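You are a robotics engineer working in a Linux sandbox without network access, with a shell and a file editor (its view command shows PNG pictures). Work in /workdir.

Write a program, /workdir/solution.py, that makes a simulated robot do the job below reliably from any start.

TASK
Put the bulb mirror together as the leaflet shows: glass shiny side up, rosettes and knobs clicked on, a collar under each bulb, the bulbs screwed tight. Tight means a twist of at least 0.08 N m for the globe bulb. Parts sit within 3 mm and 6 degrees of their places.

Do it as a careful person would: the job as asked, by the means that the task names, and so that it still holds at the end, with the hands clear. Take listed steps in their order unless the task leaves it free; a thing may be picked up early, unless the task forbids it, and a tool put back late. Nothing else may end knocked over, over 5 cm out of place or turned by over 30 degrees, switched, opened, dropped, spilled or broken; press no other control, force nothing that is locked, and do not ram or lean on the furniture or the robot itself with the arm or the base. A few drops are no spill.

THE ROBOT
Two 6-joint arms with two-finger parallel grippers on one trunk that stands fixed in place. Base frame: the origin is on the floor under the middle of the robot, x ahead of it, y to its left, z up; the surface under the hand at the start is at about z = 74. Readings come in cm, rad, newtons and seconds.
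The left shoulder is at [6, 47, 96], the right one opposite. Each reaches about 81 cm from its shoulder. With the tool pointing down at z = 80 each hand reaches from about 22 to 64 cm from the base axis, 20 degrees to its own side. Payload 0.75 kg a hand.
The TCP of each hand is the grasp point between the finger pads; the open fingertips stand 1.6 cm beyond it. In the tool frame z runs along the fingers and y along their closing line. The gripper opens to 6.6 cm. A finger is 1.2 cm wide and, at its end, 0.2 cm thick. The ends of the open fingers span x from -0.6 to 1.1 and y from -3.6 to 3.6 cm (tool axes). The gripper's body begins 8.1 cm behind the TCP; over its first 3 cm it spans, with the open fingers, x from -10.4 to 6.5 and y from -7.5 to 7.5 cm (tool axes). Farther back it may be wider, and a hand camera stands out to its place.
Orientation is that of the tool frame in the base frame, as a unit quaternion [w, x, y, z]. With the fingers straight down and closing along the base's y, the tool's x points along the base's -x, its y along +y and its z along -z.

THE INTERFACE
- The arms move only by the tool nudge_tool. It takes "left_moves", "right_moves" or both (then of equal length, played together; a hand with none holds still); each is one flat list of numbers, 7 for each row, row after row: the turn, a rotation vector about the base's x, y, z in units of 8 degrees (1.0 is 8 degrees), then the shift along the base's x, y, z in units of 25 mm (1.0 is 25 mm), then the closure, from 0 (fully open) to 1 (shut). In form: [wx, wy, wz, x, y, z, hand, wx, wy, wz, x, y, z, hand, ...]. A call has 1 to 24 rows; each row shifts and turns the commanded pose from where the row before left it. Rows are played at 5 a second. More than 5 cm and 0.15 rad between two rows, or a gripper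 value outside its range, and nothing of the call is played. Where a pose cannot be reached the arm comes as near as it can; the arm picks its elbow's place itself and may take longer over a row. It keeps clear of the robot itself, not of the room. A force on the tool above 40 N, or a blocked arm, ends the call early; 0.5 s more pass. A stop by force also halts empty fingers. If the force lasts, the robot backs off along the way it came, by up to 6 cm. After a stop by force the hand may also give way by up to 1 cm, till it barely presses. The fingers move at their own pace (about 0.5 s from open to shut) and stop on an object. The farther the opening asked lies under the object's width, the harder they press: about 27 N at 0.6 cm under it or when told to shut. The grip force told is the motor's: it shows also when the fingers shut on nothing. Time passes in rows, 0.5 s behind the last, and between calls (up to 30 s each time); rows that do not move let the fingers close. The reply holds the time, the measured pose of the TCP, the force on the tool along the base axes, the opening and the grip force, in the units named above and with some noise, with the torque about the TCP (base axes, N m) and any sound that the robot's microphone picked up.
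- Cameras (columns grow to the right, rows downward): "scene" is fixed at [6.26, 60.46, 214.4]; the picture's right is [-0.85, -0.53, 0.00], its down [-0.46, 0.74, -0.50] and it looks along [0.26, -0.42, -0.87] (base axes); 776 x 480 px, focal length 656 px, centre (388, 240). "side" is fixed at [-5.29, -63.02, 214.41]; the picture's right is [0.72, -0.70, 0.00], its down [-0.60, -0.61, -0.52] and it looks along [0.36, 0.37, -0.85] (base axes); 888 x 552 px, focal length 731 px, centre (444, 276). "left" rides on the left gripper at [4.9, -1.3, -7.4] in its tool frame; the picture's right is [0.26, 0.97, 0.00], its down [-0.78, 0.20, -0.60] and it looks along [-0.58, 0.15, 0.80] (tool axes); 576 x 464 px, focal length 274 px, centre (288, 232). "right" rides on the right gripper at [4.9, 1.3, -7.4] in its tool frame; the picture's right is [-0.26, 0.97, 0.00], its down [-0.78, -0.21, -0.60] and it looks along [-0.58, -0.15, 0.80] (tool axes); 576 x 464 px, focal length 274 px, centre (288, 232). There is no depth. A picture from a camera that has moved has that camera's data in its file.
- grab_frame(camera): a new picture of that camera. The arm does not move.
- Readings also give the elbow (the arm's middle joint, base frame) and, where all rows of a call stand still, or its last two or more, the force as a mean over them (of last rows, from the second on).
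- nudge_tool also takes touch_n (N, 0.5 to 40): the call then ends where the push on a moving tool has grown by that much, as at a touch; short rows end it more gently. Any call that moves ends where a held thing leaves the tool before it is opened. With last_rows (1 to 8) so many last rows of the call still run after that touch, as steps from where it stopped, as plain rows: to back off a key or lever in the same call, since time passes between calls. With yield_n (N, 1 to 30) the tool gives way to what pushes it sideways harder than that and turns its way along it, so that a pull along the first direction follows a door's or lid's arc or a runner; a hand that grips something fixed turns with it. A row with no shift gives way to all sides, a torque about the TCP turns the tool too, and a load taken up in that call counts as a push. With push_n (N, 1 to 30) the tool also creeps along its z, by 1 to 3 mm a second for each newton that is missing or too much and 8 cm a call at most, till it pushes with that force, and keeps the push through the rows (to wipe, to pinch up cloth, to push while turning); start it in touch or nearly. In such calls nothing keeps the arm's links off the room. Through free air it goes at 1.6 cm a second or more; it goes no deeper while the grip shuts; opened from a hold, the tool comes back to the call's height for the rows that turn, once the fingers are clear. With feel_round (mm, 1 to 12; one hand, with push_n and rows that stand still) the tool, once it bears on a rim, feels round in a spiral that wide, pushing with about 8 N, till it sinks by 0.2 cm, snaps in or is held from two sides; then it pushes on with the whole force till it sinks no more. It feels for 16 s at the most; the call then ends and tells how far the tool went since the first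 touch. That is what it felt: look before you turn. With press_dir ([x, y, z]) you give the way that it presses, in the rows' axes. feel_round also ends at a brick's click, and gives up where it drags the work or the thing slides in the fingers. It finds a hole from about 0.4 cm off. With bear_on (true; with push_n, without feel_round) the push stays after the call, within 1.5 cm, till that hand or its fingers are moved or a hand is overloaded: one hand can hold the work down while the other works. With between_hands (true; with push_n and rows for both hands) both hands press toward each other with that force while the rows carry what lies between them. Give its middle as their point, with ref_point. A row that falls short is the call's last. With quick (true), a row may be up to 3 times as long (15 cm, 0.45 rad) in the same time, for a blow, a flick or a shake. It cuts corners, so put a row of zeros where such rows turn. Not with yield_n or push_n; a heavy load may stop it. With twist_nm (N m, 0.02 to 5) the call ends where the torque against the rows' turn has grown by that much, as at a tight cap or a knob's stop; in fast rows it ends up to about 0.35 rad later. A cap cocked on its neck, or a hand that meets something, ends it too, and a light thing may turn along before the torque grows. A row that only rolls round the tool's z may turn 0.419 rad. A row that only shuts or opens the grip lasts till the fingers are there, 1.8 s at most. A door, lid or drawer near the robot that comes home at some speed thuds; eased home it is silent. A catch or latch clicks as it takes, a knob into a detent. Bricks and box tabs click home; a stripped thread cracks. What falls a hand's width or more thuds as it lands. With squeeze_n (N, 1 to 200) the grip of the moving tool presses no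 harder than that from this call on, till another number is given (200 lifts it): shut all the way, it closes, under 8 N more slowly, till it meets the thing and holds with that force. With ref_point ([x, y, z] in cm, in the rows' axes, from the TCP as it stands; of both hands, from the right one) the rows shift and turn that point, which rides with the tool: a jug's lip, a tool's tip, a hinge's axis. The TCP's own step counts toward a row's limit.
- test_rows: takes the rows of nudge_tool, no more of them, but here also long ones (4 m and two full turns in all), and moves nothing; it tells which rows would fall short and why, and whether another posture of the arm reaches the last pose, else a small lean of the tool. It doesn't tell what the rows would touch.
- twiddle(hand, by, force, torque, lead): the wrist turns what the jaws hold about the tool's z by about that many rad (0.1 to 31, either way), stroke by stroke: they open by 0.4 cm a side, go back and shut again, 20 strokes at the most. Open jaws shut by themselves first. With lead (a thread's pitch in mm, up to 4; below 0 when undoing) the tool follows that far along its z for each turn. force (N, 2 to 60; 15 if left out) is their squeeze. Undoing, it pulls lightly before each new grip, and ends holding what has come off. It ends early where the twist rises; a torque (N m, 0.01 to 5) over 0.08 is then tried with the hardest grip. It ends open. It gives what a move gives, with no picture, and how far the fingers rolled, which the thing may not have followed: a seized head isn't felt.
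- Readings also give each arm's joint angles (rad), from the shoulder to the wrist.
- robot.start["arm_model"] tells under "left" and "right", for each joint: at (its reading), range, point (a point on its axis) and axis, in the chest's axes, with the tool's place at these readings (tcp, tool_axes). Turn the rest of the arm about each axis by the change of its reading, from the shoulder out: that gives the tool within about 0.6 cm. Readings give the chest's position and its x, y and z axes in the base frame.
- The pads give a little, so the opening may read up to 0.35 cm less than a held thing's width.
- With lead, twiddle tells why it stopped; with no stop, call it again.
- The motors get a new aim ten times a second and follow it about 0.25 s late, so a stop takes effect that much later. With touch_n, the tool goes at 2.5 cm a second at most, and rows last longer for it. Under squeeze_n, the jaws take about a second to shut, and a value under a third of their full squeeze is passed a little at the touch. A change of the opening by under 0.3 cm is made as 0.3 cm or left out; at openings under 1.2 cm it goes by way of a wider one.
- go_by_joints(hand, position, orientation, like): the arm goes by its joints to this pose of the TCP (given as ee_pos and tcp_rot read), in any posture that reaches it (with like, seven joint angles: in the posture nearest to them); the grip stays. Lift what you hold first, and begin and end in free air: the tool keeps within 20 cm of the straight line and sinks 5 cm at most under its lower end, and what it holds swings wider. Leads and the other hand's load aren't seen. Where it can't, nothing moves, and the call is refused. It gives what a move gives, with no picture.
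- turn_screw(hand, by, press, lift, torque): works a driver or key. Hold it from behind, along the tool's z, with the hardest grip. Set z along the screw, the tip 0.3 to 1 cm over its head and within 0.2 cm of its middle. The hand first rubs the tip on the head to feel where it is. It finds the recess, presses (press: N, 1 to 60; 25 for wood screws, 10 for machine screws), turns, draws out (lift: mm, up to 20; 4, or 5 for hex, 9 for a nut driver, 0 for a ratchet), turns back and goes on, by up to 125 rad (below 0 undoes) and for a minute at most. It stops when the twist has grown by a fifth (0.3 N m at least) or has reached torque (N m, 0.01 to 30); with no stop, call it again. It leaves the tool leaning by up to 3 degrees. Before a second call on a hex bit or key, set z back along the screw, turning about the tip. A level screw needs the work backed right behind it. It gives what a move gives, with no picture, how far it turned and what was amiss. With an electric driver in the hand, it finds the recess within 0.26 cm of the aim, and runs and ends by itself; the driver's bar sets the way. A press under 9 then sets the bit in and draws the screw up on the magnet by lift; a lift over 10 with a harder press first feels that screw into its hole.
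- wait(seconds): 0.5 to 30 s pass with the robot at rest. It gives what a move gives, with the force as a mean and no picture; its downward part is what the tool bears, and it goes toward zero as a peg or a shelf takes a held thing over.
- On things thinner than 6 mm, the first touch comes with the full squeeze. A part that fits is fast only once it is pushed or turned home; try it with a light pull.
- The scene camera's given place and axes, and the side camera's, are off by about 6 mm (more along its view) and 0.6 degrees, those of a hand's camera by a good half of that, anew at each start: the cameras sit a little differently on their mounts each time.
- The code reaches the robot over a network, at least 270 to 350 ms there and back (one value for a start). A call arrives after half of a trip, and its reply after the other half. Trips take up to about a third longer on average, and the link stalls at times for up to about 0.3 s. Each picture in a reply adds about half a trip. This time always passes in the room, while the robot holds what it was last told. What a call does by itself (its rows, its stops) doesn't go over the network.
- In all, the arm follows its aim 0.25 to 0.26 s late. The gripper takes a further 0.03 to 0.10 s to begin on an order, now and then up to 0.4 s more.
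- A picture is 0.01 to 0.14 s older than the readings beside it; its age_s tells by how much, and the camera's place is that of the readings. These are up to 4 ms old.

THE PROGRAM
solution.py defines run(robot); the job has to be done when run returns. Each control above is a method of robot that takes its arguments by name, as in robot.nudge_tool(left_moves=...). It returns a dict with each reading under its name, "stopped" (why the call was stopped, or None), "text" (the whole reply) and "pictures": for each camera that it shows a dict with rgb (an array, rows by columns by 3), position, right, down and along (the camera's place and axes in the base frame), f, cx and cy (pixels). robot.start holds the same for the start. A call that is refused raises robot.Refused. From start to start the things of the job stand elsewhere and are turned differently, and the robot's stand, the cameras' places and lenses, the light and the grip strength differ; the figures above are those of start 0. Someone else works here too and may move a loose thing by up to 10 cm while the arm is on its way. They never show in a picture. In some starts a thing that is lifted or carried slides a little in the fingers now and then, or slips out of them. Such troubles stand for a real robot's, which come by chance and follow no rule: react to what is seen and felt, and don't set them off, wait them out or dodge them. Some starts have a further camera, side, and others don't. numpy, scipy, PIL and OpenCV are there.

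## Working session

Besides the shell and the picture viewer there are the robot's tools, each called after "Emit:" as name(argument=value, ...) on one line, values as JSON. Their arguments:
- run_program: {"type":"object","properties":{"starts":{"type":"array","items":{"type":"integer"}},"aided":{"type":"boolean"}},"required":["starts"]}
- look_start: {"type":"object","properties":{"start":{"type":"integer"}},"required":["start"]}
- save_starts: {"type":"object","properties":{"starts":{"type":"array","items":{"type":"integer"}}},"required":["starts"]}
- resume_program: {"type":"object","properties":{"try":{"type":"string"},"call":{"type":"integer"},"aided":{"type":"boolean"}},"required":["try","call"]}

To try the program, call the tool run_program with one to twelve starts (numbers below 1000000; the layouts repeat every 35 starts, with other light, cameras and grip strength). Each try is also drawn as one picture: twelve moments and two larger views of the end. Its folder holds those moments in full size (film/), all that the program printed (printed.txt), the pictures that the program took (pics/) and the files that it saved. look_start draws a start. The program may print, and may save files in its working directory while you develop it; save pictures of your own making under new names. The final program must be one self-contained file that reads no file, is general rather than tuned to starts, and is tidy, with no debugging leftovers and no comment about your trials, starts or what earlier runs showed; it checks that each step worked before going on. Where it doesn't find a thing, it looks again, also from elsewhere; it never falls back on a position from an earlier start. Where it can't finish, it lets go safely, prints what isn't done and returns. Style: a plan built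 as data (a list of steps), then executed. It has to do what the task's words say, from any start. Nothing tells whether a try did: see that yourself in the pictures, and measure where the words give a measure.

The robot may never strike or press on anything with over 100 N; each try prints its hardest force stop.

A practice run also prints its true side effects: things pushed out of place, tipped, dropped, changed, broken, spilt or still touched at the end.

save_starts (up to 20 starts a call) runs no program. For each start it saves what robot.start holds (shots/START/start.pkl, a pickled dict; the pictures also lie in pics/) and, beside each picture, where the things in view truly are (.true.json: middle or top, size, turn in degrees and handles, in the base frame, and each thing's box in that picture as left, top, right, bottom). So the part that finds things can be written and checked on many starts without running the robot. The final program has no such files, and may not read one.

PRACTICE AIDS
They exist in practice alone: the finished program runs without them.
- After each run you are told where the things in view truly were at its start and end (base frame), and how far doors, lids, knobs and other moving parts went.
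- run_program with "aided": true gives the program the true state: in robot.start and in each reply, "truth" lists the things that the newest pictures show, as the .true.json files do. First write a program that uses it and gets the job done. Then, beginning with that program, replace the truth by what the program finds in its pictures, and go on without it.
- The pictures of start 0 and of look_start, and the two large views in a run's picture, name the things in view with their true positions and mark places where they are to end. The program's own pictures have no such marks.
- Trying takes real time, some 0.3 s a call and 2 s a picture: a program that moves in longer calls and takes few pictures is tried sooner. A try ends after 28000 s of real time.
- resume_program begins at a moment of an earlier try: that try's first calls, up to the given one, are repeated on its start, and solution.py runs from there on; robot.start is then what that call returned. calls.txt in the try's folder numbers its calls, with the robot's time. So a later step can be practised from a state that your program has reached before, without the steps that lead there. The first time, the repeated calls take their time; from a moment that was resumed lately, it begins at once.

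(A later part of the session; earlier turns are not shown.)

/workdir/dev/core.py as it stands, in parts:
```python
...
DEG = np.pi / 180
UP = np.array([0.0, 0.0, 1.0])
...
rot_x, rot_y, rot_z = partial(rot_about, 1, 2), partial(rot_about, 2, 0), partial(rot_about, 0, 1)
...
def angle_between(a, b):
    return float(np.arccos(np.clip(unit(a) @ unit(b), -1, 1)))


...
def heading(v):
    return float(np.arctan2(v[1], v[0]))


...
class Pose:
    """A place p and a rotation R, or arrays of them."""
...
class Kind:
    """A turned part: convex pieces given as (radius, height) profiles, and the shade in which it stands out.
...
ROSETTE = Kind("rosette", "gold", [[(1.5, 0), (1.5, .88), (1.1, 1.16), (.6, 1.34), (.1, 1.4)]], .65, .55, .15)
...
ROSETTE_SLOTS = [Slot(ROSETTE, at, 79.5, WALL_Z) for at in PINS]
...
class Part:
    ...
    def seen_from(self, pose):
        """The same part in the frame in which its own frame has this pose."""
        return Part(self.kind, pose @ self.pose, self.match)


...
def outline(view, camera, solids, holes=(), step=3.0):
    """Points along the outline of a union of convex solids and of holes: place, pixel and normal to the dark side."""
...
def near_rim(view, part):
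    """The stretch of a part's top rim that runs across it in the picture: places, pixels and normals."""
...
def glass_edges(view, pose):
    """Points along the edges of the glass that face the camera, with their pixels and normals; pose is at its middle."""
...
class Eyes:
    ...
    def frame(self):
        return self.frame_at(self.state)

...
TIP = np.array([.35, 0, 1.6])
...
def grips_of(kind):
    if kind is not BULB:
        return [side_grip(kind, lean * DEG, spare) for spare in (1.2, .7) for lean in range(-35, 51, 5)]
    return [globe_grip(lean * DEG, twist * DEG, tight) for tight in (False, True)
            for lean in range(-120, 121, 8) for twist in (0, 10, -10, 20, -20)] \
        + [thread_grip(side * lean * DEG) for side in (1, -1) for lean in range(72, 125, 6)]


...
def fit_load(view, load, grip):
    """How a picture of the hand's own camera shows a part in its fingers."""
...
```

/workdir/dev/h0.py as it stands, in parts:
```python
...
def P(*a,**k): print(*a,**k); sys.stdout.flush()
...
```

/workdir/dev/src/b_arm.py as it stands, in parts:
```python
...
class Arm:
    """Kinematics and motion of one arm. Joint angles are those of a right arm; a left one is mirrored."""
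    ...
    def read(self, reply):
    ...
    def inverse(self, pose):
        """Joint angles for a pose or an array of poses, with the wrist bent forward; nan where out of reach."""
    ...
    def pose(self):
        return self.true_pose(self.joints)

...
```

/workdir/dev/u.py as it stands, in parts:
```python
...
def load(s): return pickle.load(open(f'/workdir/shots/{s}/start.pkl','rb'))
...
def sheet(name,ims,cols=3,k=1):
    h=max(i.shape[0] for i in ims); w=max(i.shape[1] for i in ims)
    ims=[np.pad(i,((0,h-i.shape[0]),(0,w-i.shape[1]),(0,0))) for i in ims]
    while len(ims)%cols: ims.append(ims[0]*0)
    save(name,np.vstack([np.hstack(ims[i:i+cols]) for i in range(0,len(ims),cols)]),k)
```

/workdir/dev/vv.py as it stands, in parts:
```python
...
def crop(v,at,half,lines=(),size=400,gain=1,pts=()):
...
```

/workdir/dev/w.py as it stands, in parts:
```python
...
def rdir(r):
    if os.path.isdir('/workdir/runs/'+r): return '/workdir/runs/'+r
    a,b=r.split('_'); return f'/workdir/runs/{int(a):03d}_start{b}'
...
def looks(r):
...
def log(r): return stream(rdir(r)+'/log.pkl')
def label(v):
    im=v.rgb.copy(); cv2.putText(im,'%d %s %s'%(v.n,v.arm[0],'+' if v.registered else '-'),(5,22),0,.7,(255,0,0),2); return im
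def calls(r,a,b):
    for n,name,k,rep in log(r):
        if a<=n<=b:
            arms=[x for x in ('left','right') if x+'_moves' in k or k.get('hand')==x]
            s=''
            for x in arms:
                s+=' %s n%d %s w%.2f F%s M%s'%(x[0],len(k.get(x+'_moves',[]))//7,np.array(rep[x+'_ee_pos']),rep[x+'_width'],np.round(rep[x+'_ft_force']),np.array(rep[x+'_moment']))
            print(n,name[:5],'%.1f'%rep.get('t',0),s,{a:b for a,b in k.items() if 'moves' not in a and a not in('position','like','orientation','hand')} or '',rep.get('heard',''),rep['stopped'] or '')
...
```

Emit:
run_program(starts=[35,36], aided=true)

```text
start 35: the program ran to its end; ended at 180 s after 94 calls; force stops 0; side effects: vanity glass is still touched; picture: runs/018_start35/film.png
truly, at the start (base frame, cm): bulb mirror frame middle [45.3, -5.1, 76.8], turned -90.0 degrees; square looking glass middle [51.3, 26.0, 76.8], turned -91.0 degrees; bulb collar middle [37.4, -28.8, 75.9], turned -65.0 degrees; bulb collar middle [40.8, -37.5, 75.9], turned -90.0 degrees; bulb collar middle [42.6, -44.1, 75.9], turned -21.0 degrees; bulb collar middle [28.5, -28.8, 75.6], turned 130.0 degrees; bulb collar middle [29.6, -37.5, 75.9], turned 6.0 degrees; bulb collar middle [32.3, -45.0, 75.9], turned 160.0 degrees; globe bulb middle [52.6, -30.1, 76.5], turned -165.0 degrees; globe bulb middle [64.8, -34.4, 75.7], turned -179.0 degrees; globe bulb middle [62.7, -48.1, 76.0], turned 160.0 degrees; globe bulb middle [46.4, -27.2, 76.2], turned -97.0 degrees; globe bulb middle [49.8, -37.5, 78.6], turned -90.0 degrees; globe bulb middle [49.8, -44.1, 78.6], turned -90.0 degrees; corner rosette middle [35.3, 35.7, 75.5], turned -165.0 degrees; corner rosette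 middle [33.7, 28.3, 75.5], turned -169.0 degrees
truly, at the end (base frame, cm): bulb mirror frame middle [45.3, -5.1, 76.8], turned -90.0 degrees; square looking glass middle [45.8, -6.0, 83.3], turned -88.0 degrees; bulb collar middle [37.4, -28.8, 75.9], turned -65.0 degrees; bulb collar middle [40.8, -37.5, 75.9], turned -90.0 degrees; bulb collar middle [42.6, -44.1, 75.9], turned -21.0 degrees; bulb collar middle [28.5, -28.8, 75.6], turned 130.0 degrees; bulb collar middle [29.6, -37.5, 75.9], turned 6.0 degrees; bulb collar middle [32.3, -45.0, 75.9], turned 160.0 degrees; globe bulb middle [52.6, -30.1, 76.5], turned -165.0 degrees; globe bulb middle [64.8, -34.4, 75.7], turned -179.0 degrees; globe bulb middle [62.7, -48.1, 76.0], turned 160.0 degrees; globe bulb middle [46.4, -27.2, 76.2], turned -97.0 degrees; globe bulb middle [49.8, -37.5, 78.6], turned -90.0 degrees; globe bulb middle [49.8, -44.1, 78.6], turned -90.0 degrees; corner rosette middle [35.3, 35.7, 75.5], turned -165.0 degrees; corner rosette middle [33.7, 28.3, 75.5], turned -169.0 degrees
#0 call 0 t 0 calibrate the cameras
  regs  cpu 3 
#1 call 10 t 12 find the frame
  regs ++++++++++++ cpu 2 
#2 call 37 t 54 map the table
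  glass [ 5.97 31.11 76.83] [ 0.31 -0.08 -1.13] 0.85 [([45.3, -5.1, 76.8], -90.0, 0), ([51.3, 26.0, 76.8], -91.0, 0)]
  found {'bulb': [0.88, 0.87, 0.86, 0.86, 0.84, 0.79], 'collar': [0.92, 0.89, 0.85, 0.85, 0.84, 0.75], 'rosette': [1.0, 0.97, 0.97, 0.96], 'white knob': [0.87], 'orange knob': [0.98], 'stand': [0.9, 0.85, 0.84, 0.76, 0.54, 0.53, 0.35]}
  regs -+++--+-+---+ cpu 6 
#3 call 65 t 116 lay the glass
  glass [ 5.95 31.08 76.83] [ 0.34 -0.14 -1.11] 0.96 [([45.3, -5.1, 76.8], -90.0, 0), ([51.3, 26.0, 76.8], -91.0, 0)]
  glassplan (np.float64(0.0), -1.5707963267948966, array([-0.79,  0.22,  2.34, -1.47, -0.52, -0.73]), array([-1.15,  0.86,  0.74, -2.38, -1.25,  0.24]))
  glass [ 6.05 31.02 76.79] [ 0.3   0.01 -0.99] 0.59 [([45.3, -5.1, 76.8], -90.0, 0), ([51.3, 26.0, 76.8], -91.0, 0)]
  glass [ 4.95 -0.97 87.2 ] [-2.39 45.27 -2.77] 0.73 [([45.3, -5.1, 76.8], -90.0, 0), ([50.2, -5.2, 86.8], -91.0, 46)]
  glass [ 6.51  0.77 84.71] [-1.15 43.91 -2.95] 0.76 [([45.3, -5.1, 76.8], -90.0, 0), ([50.1, -4.3, 86.3], -88.0, 46)]
lay the glass: stopped in row 7 (left hand): the held thing left the tool; the commanded pose is now the measured one
  regs ++-++ cpu 1 FAILED
end call 93 t 178.8

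start 36: the program ran to its end; ended at 465 s after 259 calls; force stops 0; side effects: rosette1 is still touched; rosette1 does not stay where it was left; picture: runs/018_start36/film.png
truly, at the start (base frame, cm): bulb mirror frame middle [43.0, -4.7, 76.8], turned -89.0 degrees; square looking glass middle [50.5, 26.3, 76.8], turned -90.0 degrees; bulb collar middle [40.8, -30.9, 75.9], turned -90.0 degrees; bulb collar middle [42.3, -38.3, 75.9], turned 90.0 degrees; bulb collar middle [37.9, -45.6, 75.9], turned -157.0 degrees; bulb collar middle [33.8, -30.9, 75.9], turned -90.0 degrees; bulb collar middle [33.8, -37.5, 75.9], turned -90.0 degrees; bulb collar middle [29.1, -44.8, 75.8], turned 43.0 degrees; globe bulb middle [67.2, -32.0, 75.7], turned -107.0 degrees; globe bulb middle [58.5, -40.1, 77.2], turned -54.0 degrees; globe bulb middle [58.0, -51.6, 75.7], turned -134.0 degrees; globe bulb middle [49.8, -30.9, 78.6], turned -90.0 degrees; globe bulb middle [49.8, -37.5, 78.6], turned -90.0 degrees; globe bulb middle [54.0, -51.5, 75.7], turned -163.0 degrees; corner rosette middle [35.9, 35.7, 75.5], turned -66.0 degrees; corner rosette middle [37.4, 28.9, 75.5], turned -90.0 degrees
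truly, at the end (base frame, cm): bulb mirror frame middle [43.0, -4.7, 76.8], turned -89.0 degrees; square looking glass middle [45.6, -4.6, 78.6], turned -89.0 degrees; bulb collar middle [40.8, -30.9, 75.9], turned -90.0 degrees; bulb collar middle [42.3, -38.3, 75.9], turned 90.0 degrees; bulb collar middle [37.9, -45.6, 75.9], turned -157.0 degrees; bulb collar middle [33.8, -30.9, 75.9], turned -90.0 degrees; bulb collar middle [33.8, -37.5, 75.9], turned -90.0 degrees; bulb collar middle [29.1, -44.8, 75.8], turned 43.0 degrees; globe bulb middle [67.2, -32.0, 75.7], turned -107.0 degrees; globe bulb middle [58.5, -40.1, 77.2], turned -54.0 degrees; globe bulb middle [58.0, -51.6, 75.7], turned -134.0 degrees; globe bulb middle [49.8, -30.9, 78.6], turned -90.0 degrees; globe bulb middle [49.8, -37.5, 78.6], turned -90.0 degrees; globe bulb middle [54.0, -51.5, 75.7], turned -163.0 degrees; corner rosette middle [35.4, -15.2, 83.0], turned -7.0 degrees; corner rosette middle [35.3, 5.3, 79.5], turned -148.0 degrees
]
  regs ++-++ cpu 1 
#4 call 98 t 188 seat the glass
  glass [ 2.62 -0.95 78.8 ] [-1.53 -0.13  0.41] 0.82 [([43.0, -4.7, 76.8], -89.0, 0), ([45.7, -5.6, 78.8], -89.0, 1)]
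  glass [ 2.56  0.05 78.59] [ 0.01 -0.06 -0.04] 0.82 [([43.0, -4.7, 76.8], -89.0, 0), ([45.6, -4.6, 78.6], -89.0, 0)]
  regs ++++++++ cpu 3 
#5 call 124 t 248 click on the rosette at (12.6, 10.1)
  hop left [36.87 18.36 75.45]  lean 20 open 4.2 -> goal cost 1.3 @124
   again [0.02 0.05 0.29] 0 
   load 0.79 [ 0.37 -0.03  1.06] lean 21 y 1 reg 
   load 0.72 [ 0.38 -0.02  1.09] lean 20 y -0 reg 
   load 0.73 [ 0.39 -0.02  1.06] lean 21 y -1 reg 
    !! 162 snap 
   in v[-1.   0.4 -4.2] [ 0.4  0.1 -2.2] [-1.2 -0.2 -1.1] [ 0.6 -0.6  3.1] [ 0.5 -0.  -1.4] v[ 1.  -0.5  5.2] v[ 0.3 -0.5  5.4] z 0.01 [-8.0, 6.6, 14.3]
  regs ++++ cpu 2 
#6 call 165 t 314 click on the rosette at (12.6, -10.1)
  hop left [36.88 23.65 75.45]  lean 5 open 4.2 -> [30.68 -4.88 77.22] cost 4.0 @165
   again [0.08 0.11 0.64] 0 
   load 0.96 [ 0.44 -0.02  1.04] lean 5 y 0 reg 
   load 0.90 [ 0.49 -0.03  0.94] lean 5 y 0 reg 
  hop right [30.91 -4.84 77.87]  lean 10 open 4.2 -> goal cost 0.5 @179
   again [-0.08 -1.23  0.78] 0 
   load 0.87 [0.5  0.01 1.18] lean 10 y -0 reg 
   load 0.85 [0.54 0.02 1.3 ] lean 11 y 0 reg 
   load 0.86 [0.53 0.01 1.34] lean 12 y -0 reg 
    !! 216 snap 
   in v[-0.3  0.4 -1.4] [-1.7 -0.2 -0.5] [-0.1  0.6  1.8] [1.6 1.5 2. ] [-0.9  0.   0.3] v[1.2 0.8 4.3] v[0.6 1.3 5.3] z -0.02 [-5.1, -2.5, 13.9]
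  regs +++++++ cpu 3 
#7 call 219 t 400 click on the rosette at (-7.6, 10.1)
  hop left [36.93 28.92 75.45]  lean 5 open 4.2 -> goal cost 0.4 @219
   again [-0.11  0.44  0.37] 0  truth[0 0 0] t0
   load 0.95 [ 0.39 -0.02  1.06] lean 5 y 0   truth[0 0 0] t0
   load 0.95 [ 0.43 -0.02  0.99] lean 6 y -0 reg  truth[-1  1  1] t1
   load 0.97 [ 0.44 -0.03  0.97] lean 6 y -0 reg  truth[-1  0  2] t1
    !! 246 snap 
   in v[0.1 1.2 0.4] [-0.1  0.1  2.1] [ 0.4 -0.6  0.4] [ 0.3 -0.7  0.2] [ 0.2 -0.7  0.1] v[ 0.  -0.5  4.4] v[-0.  -0.5  5.4] z 0.09 [-4.3, 6.2, 13.2]
  regs --++ cpu 2 
#8 call 249 t 446 click on the rosette at (-7.6, -10.1)
  hop left [35.49 35.67 75.45]  lean 35 open 4.2 -> goal cost 2.1 @249
   again [-0.43  1.03  0.07] 0  truth[0 1 0] t0
   load 0.65 [ 0.33 -0.02  1.23] lean 35 y -1   truth[1 1 0] t0
   load 0.72 [0.41 0.03 1.59] lean 95 y 6 reg  truth[ 0 -1 -3] t1
click on the rosette at (-7.6, -10.1): the left arm cannot reach [ 34. -14.  81.]
  regs --+ cpu 1 FAILED
end call 258 t 463.5
```

```bash
cd /workdir/dev; sed -n '/#3/,/#4/p' ../runs/018_start36/printed.txt; python3 -c "
from w import *
calls('18_35',80,93)
V=looks('18_35')[-2:]+[v for v in looks('18_36') if 80<v.n<98]
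ims=[]
for v in V:
    im=label(v); g=Pose(*v.S['glass'])
    for p in glass_edges(v,g)[1]: cv2.circle(im,tuple(p.round().astype(int)),1,(255,0,0),-1)
    ims.append(im)
sheet('a',ims+[label(v) for v in looks('18_36')[-2:]],3,1)
"
```

```text
#3 call 65 t 111 lay the glass
  glass [ 7.94 30.87 76.81] [ 0.21 -0.05 -0.93] 0.97 [([43.0, -4.7, 76.8], -89.0, 0), ([50.5, 26.3, 76.8], -90.0, 0)]
  glassplan (np.float64(0.0), -1.5707963267948966, array([-0.78,  0.2 ,  2.38, -1.56, -0.56, -0.75]), array([-1.17,  0.79,  0.88, -2.42, -1.26,  0.15]))
  glass [ 8.04 30.81 76.76] [ 0.15  0.08 -0.7 ] 0.66 [([43.0, -4.7, 76.8], -89.0, 0), ([50.5, 26.3, 76.8], -90.0, 0)]
  glass [ 5.17 -0.3  87.  ] [-1.02 45.1  -1.49] 0.75 [([43.0, -4.7, 76.8], -89.0, 0), ([48.0, -4.8, 87.2], -90.0, 46)]
  glass [ 4.59  0.25 86.57] [ 0.3  45.99  1.15] 0.78 [([43.0, -4.7, 76.8], -89.0, 0), ([47.6, -4.5, 86.7], -88.0, 46)]
  regs ++-++ cpu 1 
#4 call 98 t 188 seat the glass
80 nudge 154.5  l n8 [47.14 26.31 94.97] w0.37 F[ 0. -0. -6.] M[0.03 0.23 0.  ]   
81 nudge 158.8  l n17 [43.22 -4.98 95.99] w0.37 F[-4.  8. -4.] M[-0.03  0.19  0.  ]   
82 nudge 162.3  r n13 [ 42.01 -20.56 100.06] w6.60 F[-4. -3. -2.] M[ 0.05  0.   -0.02]   
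83 nudge 164.2  l n5 [43.33 -4.99 94.19] w0.37 F[-1.  3. -3.] M[ 0.    0.3  -0.03]   
84 grab_ 0.0  {'camera': 'right'}  
85 nudge 166.0  l n1 [43.38 -4.53 93.63] w0.37 F[-4.  8. -4.] M[-0.06  0.3   0.01]   
86 grab_ 0.0  {'camera': 'right'}  
87 nudge 168.8  l n6 [41.69 -4.41 94.13] w0.37 F[  4. -10.  -4.] M[0.04 0.31 0.02]   
88 nudge 170.1  l n2 [41.76 -4.64 94.64] w0.37 F[-0.  1. -6.] M[-0.04  0.25 -0.03]   
89 nudge 171.1  l n1 [41.73 -4.61 94.58] w0.37 F[ 4. -9. -4.] M[-0.02  0.26 -0.01]   
90 nudge 172.2  l n1 [41.68 -4.56 94.57] w0.37 F[-0. -1. -6.] M[-0.04  0.17 -0.02]   
91 nudge 174.5  l n7 [41.64 -4.92 94.85] w0.37 F[-0.  1. -3.] M[0.03 0.34 0.01]   
92 nudge 175.9  l n3 [41.55 -4.94 94.72] w0.71 F[-2.  7. -3.] M[-0.11  0.16 -0.01] {'squeeze_n': 6}  
93 nudge 178.8  l n18 [38.05 -6.33 89.76] w0.48 F[-1.  4.  1.] M[-0.1  -0.07 -0.06]   stopped in row 7 (left hand): the held thing left the tool; the commanded pose is now the measured one
```

View /workdir/v/a.png

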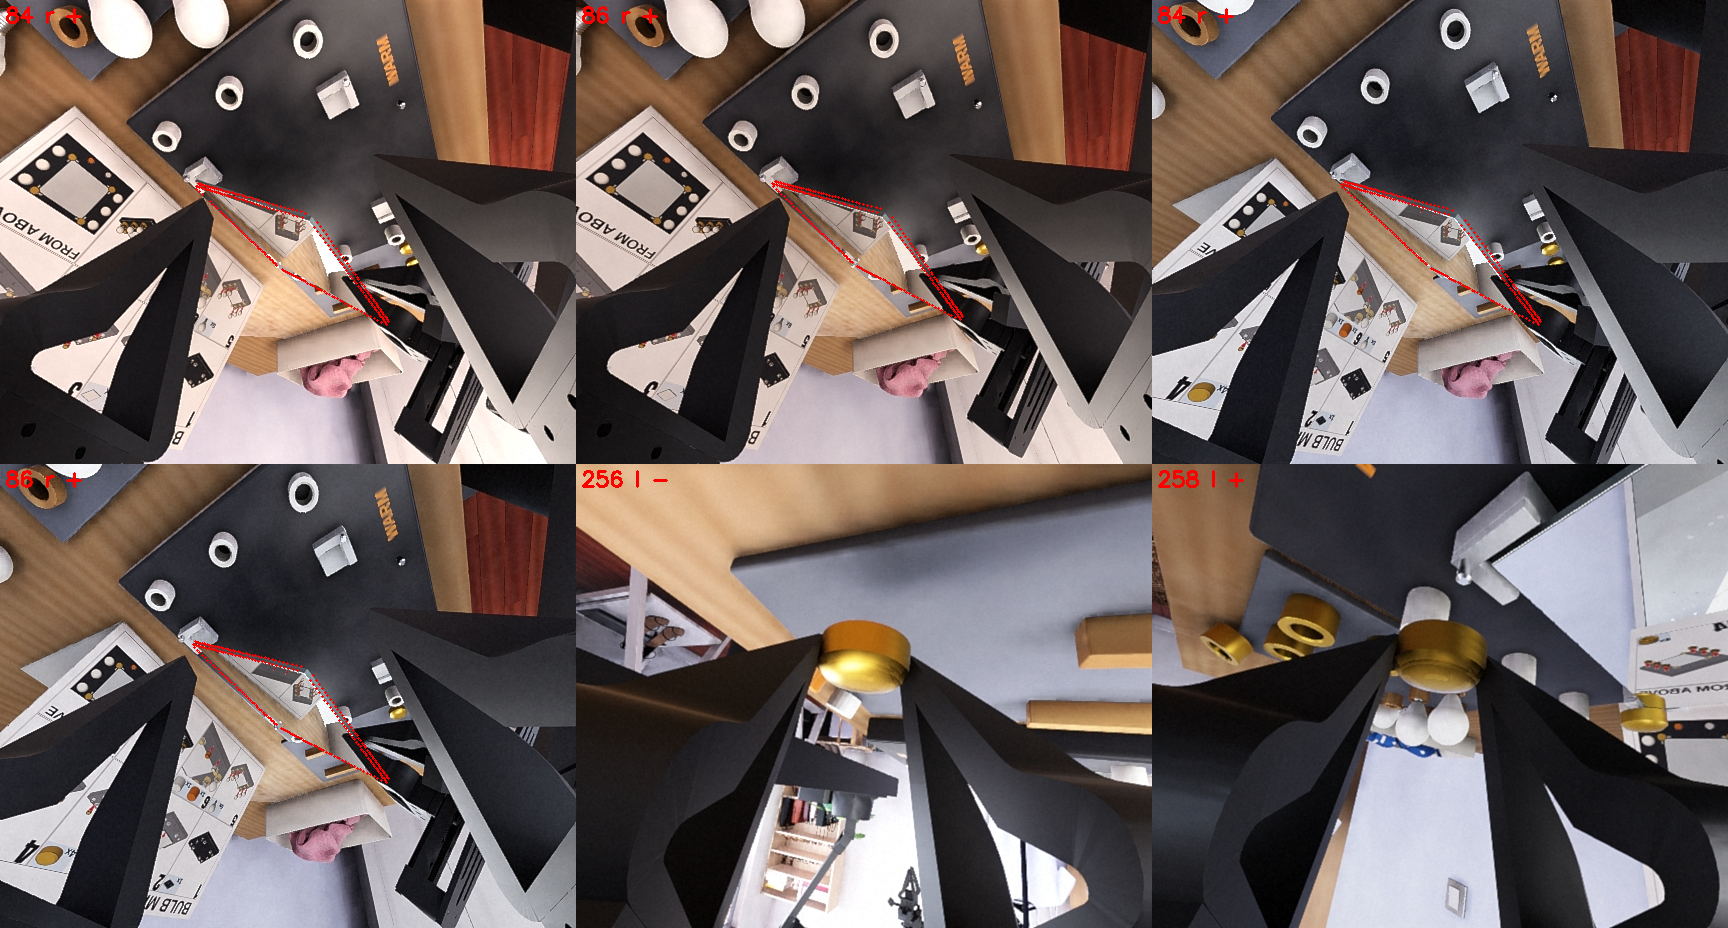

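```bash
cd /workdir/dev; cat >> w.py <<'EOF'
class Fake:
    def __init__(s,r): s.start=pickle.load(open(rdir(r)+'/start.pkl','rb'))
def track(r,a,b,name='left',pt=TIP):
    V=looks(r); arm=Arm(Fake(r),name); sl=slice(3,24) if name=='left' else slice(24,45)
    for n,c,k,rep in log(r):
        if a<=n<=b and name+'_moves' in k:
            v=[v for v in V if v.n<n][-1]; arm.errors=v.S['state'][sl]; arm.read(rep); P=v.frame.inverse()@arm.pose
            print(n,'n%d'%(len(k[name+'_moves'])//7),P(pt),'z',P.R[:,2],'w%.2f'%arm.width,'q',arm.joints,'F',np.round(rep[name+'_ft_force']),rep.get('heard',''),[(np.array(t['centre'])-v.frame.p,t['yaw'],t['tilt']) for t in rep.get('truth',[]) if 'glass' in t['name']] if 0 else '')
EOF
python3 -c "
from w import *
track('17_35',80,93); print(); track('17_36',80,90); print(); track('18_36',86,96)
"
```

```text
80 n8 [ 3.01 31.22 93.67] z [ 0.69 -0.01 -0.72] w0.37 q [-0.65  0.09  2.04 -2.21 -0.54  0.21] F [ 1.  1. -5.]  
81 n17 [-0.97 -0.14 94.57] z [ 0.71  0.   -0.71] w0.37 q [-1.16  0.87  0.73 -2.39 -1.26  0.23] F [-4.  8. -4.]  
82 n9 [-0.76  0.14 92.03] z [ 0.71  0.   -0.71] w0.37 q [-1.15  0.87  0.81 -2.37 -1.19  0.18] F [ 2. -2. -2.]  
83 n2 [-0.75  0.16 92.19] z [ 0.71  0.   -0.71] w0.37 q [-1.15  0.87  0.8  -2.37 -1.2   0.18] F [-2.  6. -4.]  
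84 n1 [-0.9  -0.11 92.19] z [ 0.71 -0.   -0.71] w0.37 q [-1.16  0.88  0.8  -2.37 -1.2   0.18] F [-3.  8. -4.]  
85 n2 [-0.91 -0.12 91.98] z [ 0.71 -0.   -0.71] w0.37 q [-1.16  0.88  0.8  -2.36 -1.2   0.18] F [ 2. -2. -3.]  
86 n2 [-0.78  0.11 92.19] z [ 0.71  0.01 -0.71] w0.37 q [-1.15  0.88  0.79 -2.37 -1.21  0.19] F [ 1. -2. -5.]  
87 n10 [-0.83 -0.11 91.17] z [ 0.72 -0.   -0.7 ] w0.37 q [-1.16  0.88  0.83 -2.34 -1.17  0.15] F [-2. -1.  2.]  
88 n3 [-0.93 -0.11 91.13] z [ 0.71 -0.   -0.7 ] w0.37 q [-1.16  0.88  0.83 -2.35 -1.17  0.15] F [-3.  5.  1.]  
89 n17 [-6.3  -0.81 79.53] z [ 0.71 -0.02 -0.71] w1.22 q [-1.25  0.97  1.06 -2.23 -1.   -0.16] F [-6.  2.  0.]  
90 n9 [-5.7  -0.77 79.79] z [ 0.71 -0.02 -0.71] w3.30 q [-1.24  0.97  1.05 -2.23 -1.   -0.14] F [-7.  6. -1.]  
91 n5 [-5.38 -0.82 79.29] z [ 0.71 -0.03 -0.7 ] w3.26 q [-1.23  0.98  1.04 -2.22 -0.99 -0.15] F [-7.  8.  3.]  
92 n13 [-7.28 -0.46 78.86] z [ 0.71 -0.01 -0.7 ] w3.20 q [-1.27  0.96  1.09 -2.21 -1.01 -0.22] F [ 2. -6. -2.]  
93 n8 [-7.14 -0.38 90.61] z [ 0.71 -0.01 -0.7 ] w3.20 q [-1.26  0.78  1.03 -2.3  -1.17 -0.01] F [ 1.  1. -2.]  

80 n8 [ 5.   31.08 93.82] z [ 0.69  0.   -0.72] w0.36 q [-0.64  0.06  2.08 -2.27 -0.59  0.16] F [ 0. -1. -6.]  
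81 n17 [-1.   -0.02 94.6 ] z [ 0.71 -0.   -0.71] w0.36 q [-1.17  0.79  0.89 -2.43 -1.27  0.15] F [-3.  6. -4.]  
82 n7 [-0.65 -0.03 92.48] z [ 0.71 -0.   -0.71] w0.36 q [-1.16  0.8   0.93 -2.42 -1.22  0.12] F [ 0. -0. -2.]  
83 n2 [-0.75  0.01 92.01] z [ 0.71 -0.   -0.71] w0.36 q [-1.17  0.81  0.93 -2.41 -1.22  0.11] F [ 1. -1. -2.]  
84 n5 [-0.82 -0.18 91.26] z [ 0.71 -0.01 -0.7 ] w0.36 q [-1.17  0.82  0.95 -2.4  -1.2   0.08] F [ 1. -0. -1.]  
85 n3 [-0.79 -0.18 91.28] z [ 0.72 -0.   -0.7 ] w0.40 q [-1.17  0.82  0.95 -2.39 -1.2   0.08] F [ 0.  1. -0.]  
86 n16 [-5.61 -0.9  79.96] z [ 0.72 -0.03 -0.7 ] w1.30 q [-1.26  0.93  1.14 -2.27 -1.04 -0.23] F [-2.  2.  2.]  
87 n7 [-5.52 -0.92 80.  ] z [ 0.71 -0.02 -0.7 ] w3.25 q [-1.25  0.93  1.12 -2.29 -1.05 -0.21] F [-4.  5. -1.]  
88 n5 [-5.19 -1.09 79.16] z [ 0.71 -0.03 -0.7 ] w3.23 q [-1.25  0.95  1.11 -2.27 -1.03 -0.23] F [-2.  4.  1.]  
89 n12 [-7.02 -0.29 78.72] z [ 0.71 -0.01 -0.7 ] w3.21 q [-1.28  0.93  1.17 -2.27 -1.06 -0.29] F [ 2. -5. -3.]  
90 n8 [-6.93 -0.26 90.63] z [ 0.72 -0.   -0.7 ] w3.21 q [-1.28  0.75  1.1  -2.36 -1.22 -0.08] F [-0.  0. -2.]  

87 n2 [-0.61 -0.5  91.83] z [ 0.71  0.03 -0.71] w0.36 q [-1.17  0.87  0.83 -2.41 -1.28  0.13] F [-4.  7. -5.]  
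88 n2 [-0.64 -0.4  91.26] z [ 0.71  0.03 -0.71] w0.36 q [-1.17  0.87  0.85 -2.41 -1.27  0.12] F [ 3. -7. -3.]  
89 n1 [-0.66 -0.31 91.31] z [ 0.71  0.04 -0.71] w0.36 q [-1.17  0.87  0.85 -2.41 -1.27  0.12] F [ 2. -7. -4.]  
90 n2 [-0.6  -0.42 91.85] z [ 0.71  0.03 -0.71] w0.36 q [-1.17  0.86  0.84 -2.41 -1.27  0.12] F [ 2. -4. -6.]  
91 n8 [-0.52 -0.6  91.99] z [ 0.71  0.03 -0.7 ] w0.36 q [-1.17  0.87  0.83 -2.41 -1.27  0.12] F [-2.  4. -3.]  
92 n3 [-0.52 -0.7  91.99] z [ 0.71  0.02 -0.7 ] w0.46 q [-1.17  0.87  0.83 -2.41 -1.27  0.12] F [ 0.  4. -2.]  
93 n18 [-5.53 -0.91 80.5 ] z [ 0.71 -0.02 -0.7 ] w1.24 q [-1.25  0.93  1.12 -2.28 -1.06 -0.23] F [-2.  5.  0.]  
94 n7 [-5.52 -0.85 80.24] z [ 0.71 -0.02 -0.71] w3.29 q [-1.25  0.93  1.12 -2.29 -1.06 -0.22] F [-4.  3. -1.]  
95 n6 [-5.35 -1.03 79.42] z [ 0.71 -0.02 -0.7 ] w3.29 q [-1.25  0.95  1.11 -2.28 -1.05 -0.24] F [-4.  6.  0.]  
96 n11 [-6.89 -0.41 78.91] z [ 0.71 -0.01 -0.7 ] w3.25 q [-1.28  0.93  1.16 -2.27 -1.05 -0.29] F [ 2. -6. -3.]  
```

```bash
cd /workdir/dev; cat >> w.py <<'EOF'
def overlay(v,part,size=330,half=None):
    pts=outline(v,v.pose,part.solids)[0]
    if len(part.kind.rim): pts=np.vstack([pts,near_rim(v,part)[0]])
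    im=crop(v,part.centre,half or part.kind.radius*1.7,[],size,pts=[pts]); cv2.putText(im,'%d %.2f'%(v.n,part.match),(5,22),0,.7,(0,255,0),2); return im
def loads(r,ns=None,name='a',cols=5):
    ims=[]
    for v in looks(r):
        if v.load and (ns is None or v.n in ns):
            v.hidden[:]=False; g=grips_of(v.load.kind)[0]; s=fit_load(v,v.load,g); ims.append(overlay(v,s.seen_from(v.tool)))
    sheet(name,ims,cols)
EOF
python3 -c "
from w import *
loads('18_36')
"
```

```text
(no output)
```

View /workdir/v/a.png

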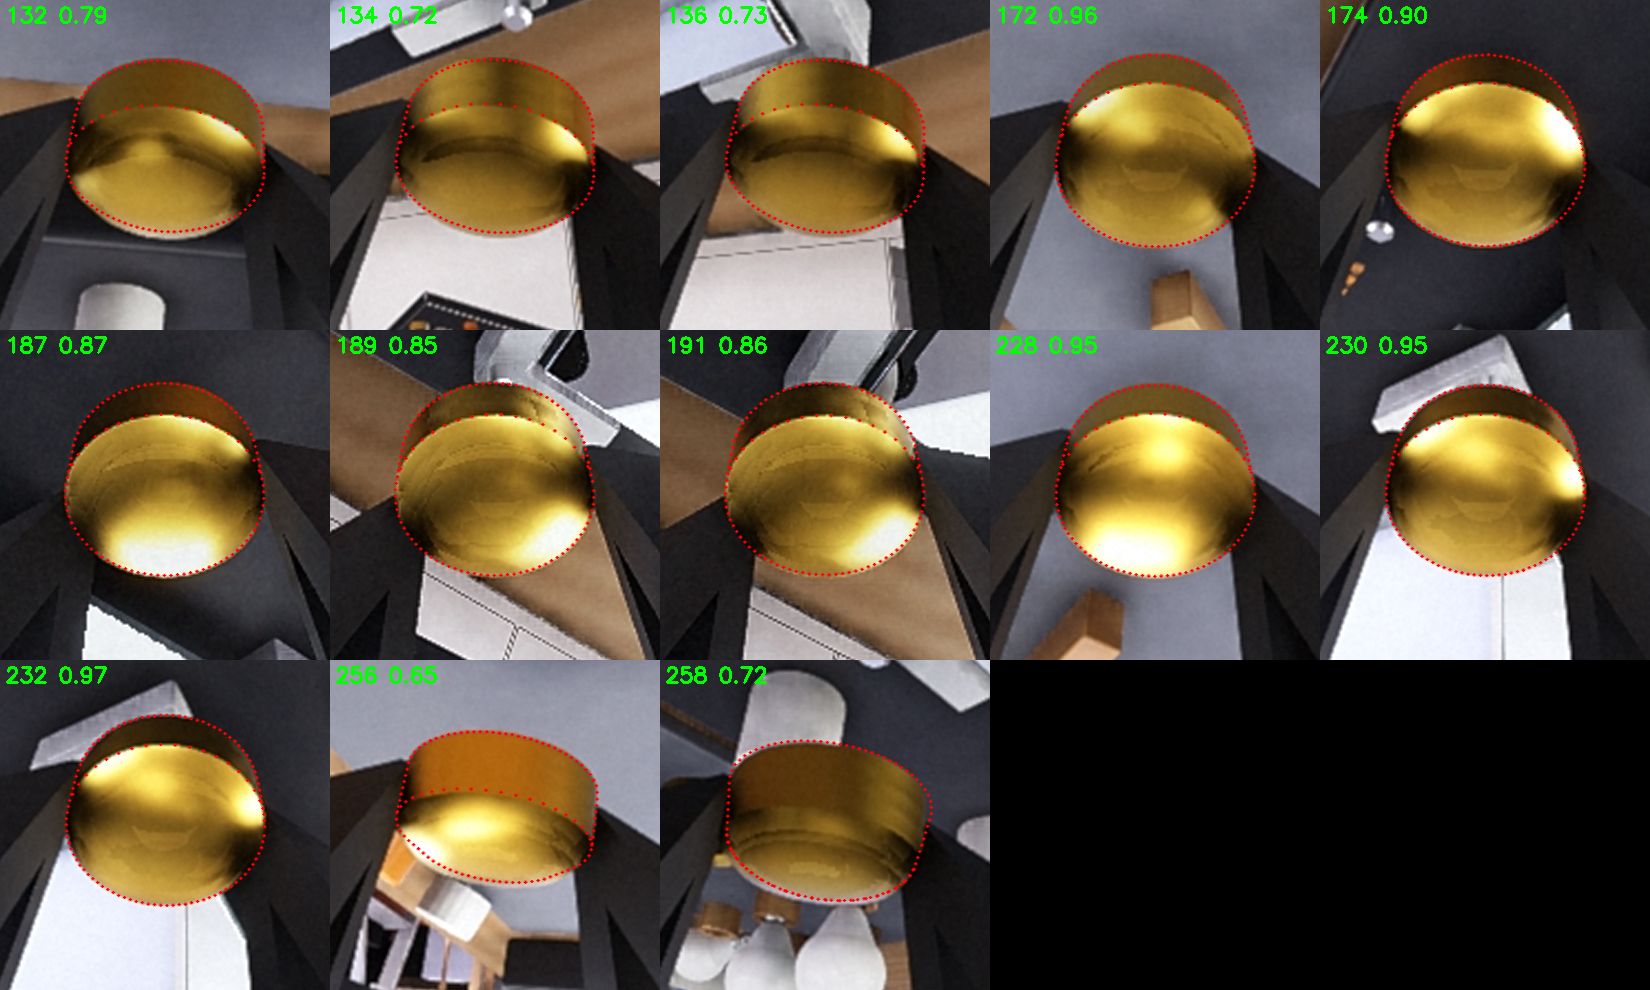

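```bash
cd /workdir/dev; cat > q4.py <<'EOF'
from w import *
V=[v for v in looks('18_36') if v.load and v.n!=258]
for h,top,R in ((.88,None,1.5),(.8,1.4,1.5),(.9,1.4,1.5),(.9,1.45,1.5),(.9,1.5,1.5),(.85,1.45,1.5),(.9,1.4,1.47)):
    prof=[(1.5, 0), (1.5, .88), (1.1, 1.16), (.6, 1.34), (.1, 1.4)] if top is None else [(R,0)]+[(R*np.cos(a),h+(top-h)*np.sin(a)) for a in np.arange(0,90,17)*DEG]
    K=Kind('rosette','gold',[prof],.65,.55,.15); out=[]
    for v in V:
        v.hidden[:]=False; s=fit_load(v,Part(K,v.load.pose),grips_of(ROSETTE)[0]); out.append(s.match)
    print(h,top,R,np.array(out),'%.3f'%np.mean(out))
EOF
python3 q4.py
cat >> w.py <<'EOF'
def pecks(r,a,b,name,slot):
    V=looks(r); arm=Arm(Fake(r),name); sl=slice(3,24) if name=='left' else slice(24,45)
    v=[v for v in V if v.n<=a][-1]; v.hidden[:]=False; load=fit_load(v,v.load,grips_of(v.load.kind)[0]); arm.errors=v.S['state'][sl]
    for n,c,k,rep in log(r):
        if a<=n<=b and name+'_moves' in k:
            arm.read(rep); P=v.frame.inverse()@arm.pose; d=(P(load.pose.p)-(*slot.at,slot.top))*10; az=heading(P.R[:,0]*-1)
            print(n,'n%d'%(len(k[name+'_moves'])//7),np.round(rot_z(az).T@d,1),'tilt %.1f'%(angle_between(P.R@load.axis,UP)/DEG),np.round(rep[name+'_ft_force']),rep.get('heard',''))
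EOF
python3 -c "
from w import *
pecks('18_36',136,163,'left',ROSETTE_SLOTS[0]); print();pecks('18_36',191,217,'right',ROSETTE_SLOTS[1]); print();pecks('18_36',232,247,'left',ROSETTE_SLOTS[2])
"
```

```text
0.88 None 1.5 [0.79 0.72 0.73 0.96 0.9  0.87 0.85 0.86 0.95 0.95 0.97 0.65] 0.848
0.8 1.4 1.5 [0.7  0.74 0.72 0.9  0.88 0.81 0.78 0.76 0.91 0.92 0.96 0.67] 0.813
0.9 1.4 1.5 [0.75 0.76 0.86 0.94 0.93 0.9  0.82 0.85 0.92 0.97 0.97 0.79] 0.872
0.9 1.45 1.5 [0.81 0.82 0.82 0.9  0.9  0.91 0.82 0.82 0.92 0.92 0.97 0.75] 0.864
0.9 1.5 1.5 [0.83 0.84 0.83 0.91 0.9  0.9  0.81 0.81 0.92 0.94 0.97 0.79] 0.873
0.85 1.45 1.5 [0.79 0.77 0.83 0.91 0.87 0.84 0.81 0.84 0.95 0.95 0.97 0.62] 0.846
0.9 1.4 1.47 [0.82 0.81 0.82 0.92 0.92 0.91 0.82 0.79 0.93 0.95 0.95 0.75] 0.865
137 n1 [-0.6 -0.2  2.3] tilt 0.4 [ 5. -5. -1.] 
138 n1 [1.  0.1 4.3] tilt 0.3 [-1. -0. -2.] 
139 n1 [-0.5  1.1  1. ] tilt 0.2 [ 6. -5. -2.] 
140 n2 [-1.6  0.4  1.4] tilt 0.2 [ 2. -1. -2.] 
141 n2 [-0.2 -1.3  3.5] tilt 0.3 [-4.  4.  0.] 
142 n6 [1.2 0.  0.7] tilt 0.0 [-6.  7.  6.] 
143 n6 [0.8 0.2 4.3] tilt 0.2 [ 6. -5. -2.] 
144 n2 [-1.7  0.2  3.1] tilt 0.4 [-4.  4. -1.] 
145 n1 [2.6 0.3 8.3] tilt 0.6 [-6.  6.  0.] 
146 n2 [0.4 0.3 3.4] tilt 0.1 [ 2. -1.  1.] 
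147 n5 [ 0.8 -0.1 -0.5] tilt 0.4 [-11.   8.   8.] 
148 n6 [ 2.3 -0.2  1.1] tilt 0.3 [ 6. -5. -2.] 
149 n2 [-0.2 -0.2  1.7] tilt 0.2 [ 3. -2. -1.] 
150 n2 [ 3.7 -0.1  8.3] tilt 0.5 [-2.  1. -1.] 
151 n6 [-0.7  0.1  0.4] tilt 0.4 [-4.  3.  1.] 
152 n3 [1.6 0.5 2.1] tilt 0.1 [ 1. -2. -1.] 
153 n8 [2.3 0.2 0.3] tilt 0.3 [-5.  4.  7.] 
154 n6 [-0.2  0.3  0.3] tilt 0.3 [ 7. -5. -2.] 
155 n2 [-0.7  0.2  0.8] tilt 0.2 [ 6. -4. -1.] 
156 n1 [-1.8 -1.   1.9] tilt 0.3 [ 6. -2. -1.] 
157 n2 [-0.1 -0.1  6.1] tilt 0.0 [-1.  1. -1.] 
158 n5 [-0.6  0.2  1.6] tilt 0.0 [ 1. -1.  0.] 
159 n5 [ 0.1  0.2 -3.8] tilt 0.5 [-3.  3.  3.] 
160 n2 [ 0.5 -0.2 -5.1] tilt 0.7 [-10.   8.   5.] 
161 n2 [ 0.8 -0.2 -5.6] tilt 0.6 [-8.  8. 11.] 
162 n2 [ 0.5  0.1 -6.9] tilt 0.8 [-8.  7. 14.] snap
163 n2 [ 0.  -0.1 -6.5] tilt 1.0 [-2.  0. -5.] 

192 n2 [-1.4 -0.3  1. ] tilt 0.5 [ 7.  4. -2.] 
193 n1 [-0.2  0.4  1.7] tilt 0.2 [ 0.  1. -2.] 
194 n1 [0.1 0.3 2.5] tilt 0.1 [-1.  0. -2.] 
195 n8 [ 2.5 -0.7  0.6] tilt 0.2 [-6. -3.  4.] 
196 n5 [ 1.7 -0.9  5.6] tilt 0.4 [ 6.  4. -1.] 
197 n3 [-1.2  0.4  2.2] tilt 0.2 [-2. -1.  1.] 
198 n1 [ 2.3 -0.3  6.4] tilt 0.4 [-2. -2. -1.] 
199 n2 [ 1.2 -0.3  3.9] tilt 0.5 [2. 1. 1.] 
200 n2 [-0.2 -0.1  3.2] tilt 0.2 [ 4.  2. -1.] 
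201 n7 [ 1.7 -0.1 -0.5] tilt 0.1 [-7. -3.  4.] 
202 n5 [ 1.5 -0.5  5.1] tilt 0.3 [ 6.  4. -2.] 
203 n2 [ 1.2 -0.1  4. ] tilt 0.3 [-3. -1.  0.] 
204 n1 [ 1.2 -0.2  3.9] tilt 0.3 [0. 0. 0.] 
205 n1 [ 1.1 -0.5  2.5] tilt 0.3 [ 2.  2. -0.] 
206 n2 [-0.3 -0.3  2.4] tilt 0.3 [ 5.  2. -2.] 
207 n7 [ 2.8 -0.3 -0.6] tilt 0.1 [-7. -3.  6.] 
208 n5 [ 0.8 -0.2  3.1] tilt 0.4 [ 7.  4. -2.] 
209 n2 [-1.3  2.1  2.5] tilt 0.3 [ 3.  1. -1.] 
210 n2 [0.4 1.4 4.8] tilt 0.2 [-4. -3.  0.] 
211 n1 [2.1 0.8 5. ] tilt 0.5 [-3. -2.  2.] 
212 n3 [-0.7  1.7  3.3] tilt 0.2 [5. 3. 0.] 
213 n6 [ 1.4  0.6 -4.7] tilt 0.3 [-6. -4.  4.] 
214 n1 [ 1.4  0.4 -5.2] tilt 0.4 [-5. -3.  5.] 
215 n2 [ 0.9  0.3 -5.9] tilt 0.5 [-5. -2.  8.] 
216 n2 [ 0.7  0.4 -7.2] tilt 0.6 [-5. -2. 14.] snap
217 n2 [ 0.3  0.7 -6.7] tilt 0.7 [-3. -1. -1.] 

233 n2 [-0.8 -0.   3.4] tilt 0.1 [-2.  2.  0.] 
234 n2 [ 0.5 -0.8  3.6] tilt 0.1 [-2.  3.  2.] 
235 n1 [-0.6 -0.3  0.9] tilt 0.2 [ 1. -1.  0.] 
236 n2 [-2.4  0.4  1.8] tilt 0.4 [ 2. -2. -1.] 
237 n2 [ 1.2 -0.6  4.7] tilt 0.3 [-2.  2.  0.] 
238 n5 [ 6.4 -1.1  0.6] tilt 0.7 [-2.  4.  7.] 
239 n6 [-0.7  1.   4.9] tilt 0.2 [ 2. -4. -2.] 
240 n2 [-0.1 -0.   5.1] tilt 0.6 [-2.  3.  1.] 
241 n1 [ 0.7 -0.3  3.4] tilt 0.1 [-2.  4.  0.] 
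242 n1 [ 0.6 -0.3  3.2] tilt 0.1 [ 3. -3. -0.] 
243 n1 [ 0.6 -0.4  3.1] tilt 0.1 [ 1. -3. -0.] 
244 n7 [ 0.3 -0.4 -4.6] tilt 0.6 [-4.  6.  8.] 
245 n1 [ 0.3 -0.4 -5.1] tilt 0.7 [-6.  6.  8.] 
246 n2 [-0.   0.1 -6.1] tilt 1.0 [-4.  6. 13.] snap
247 n2 [-0.3  0.  -6. ] tilt 1.1 [-0.  1.  2.] 
```

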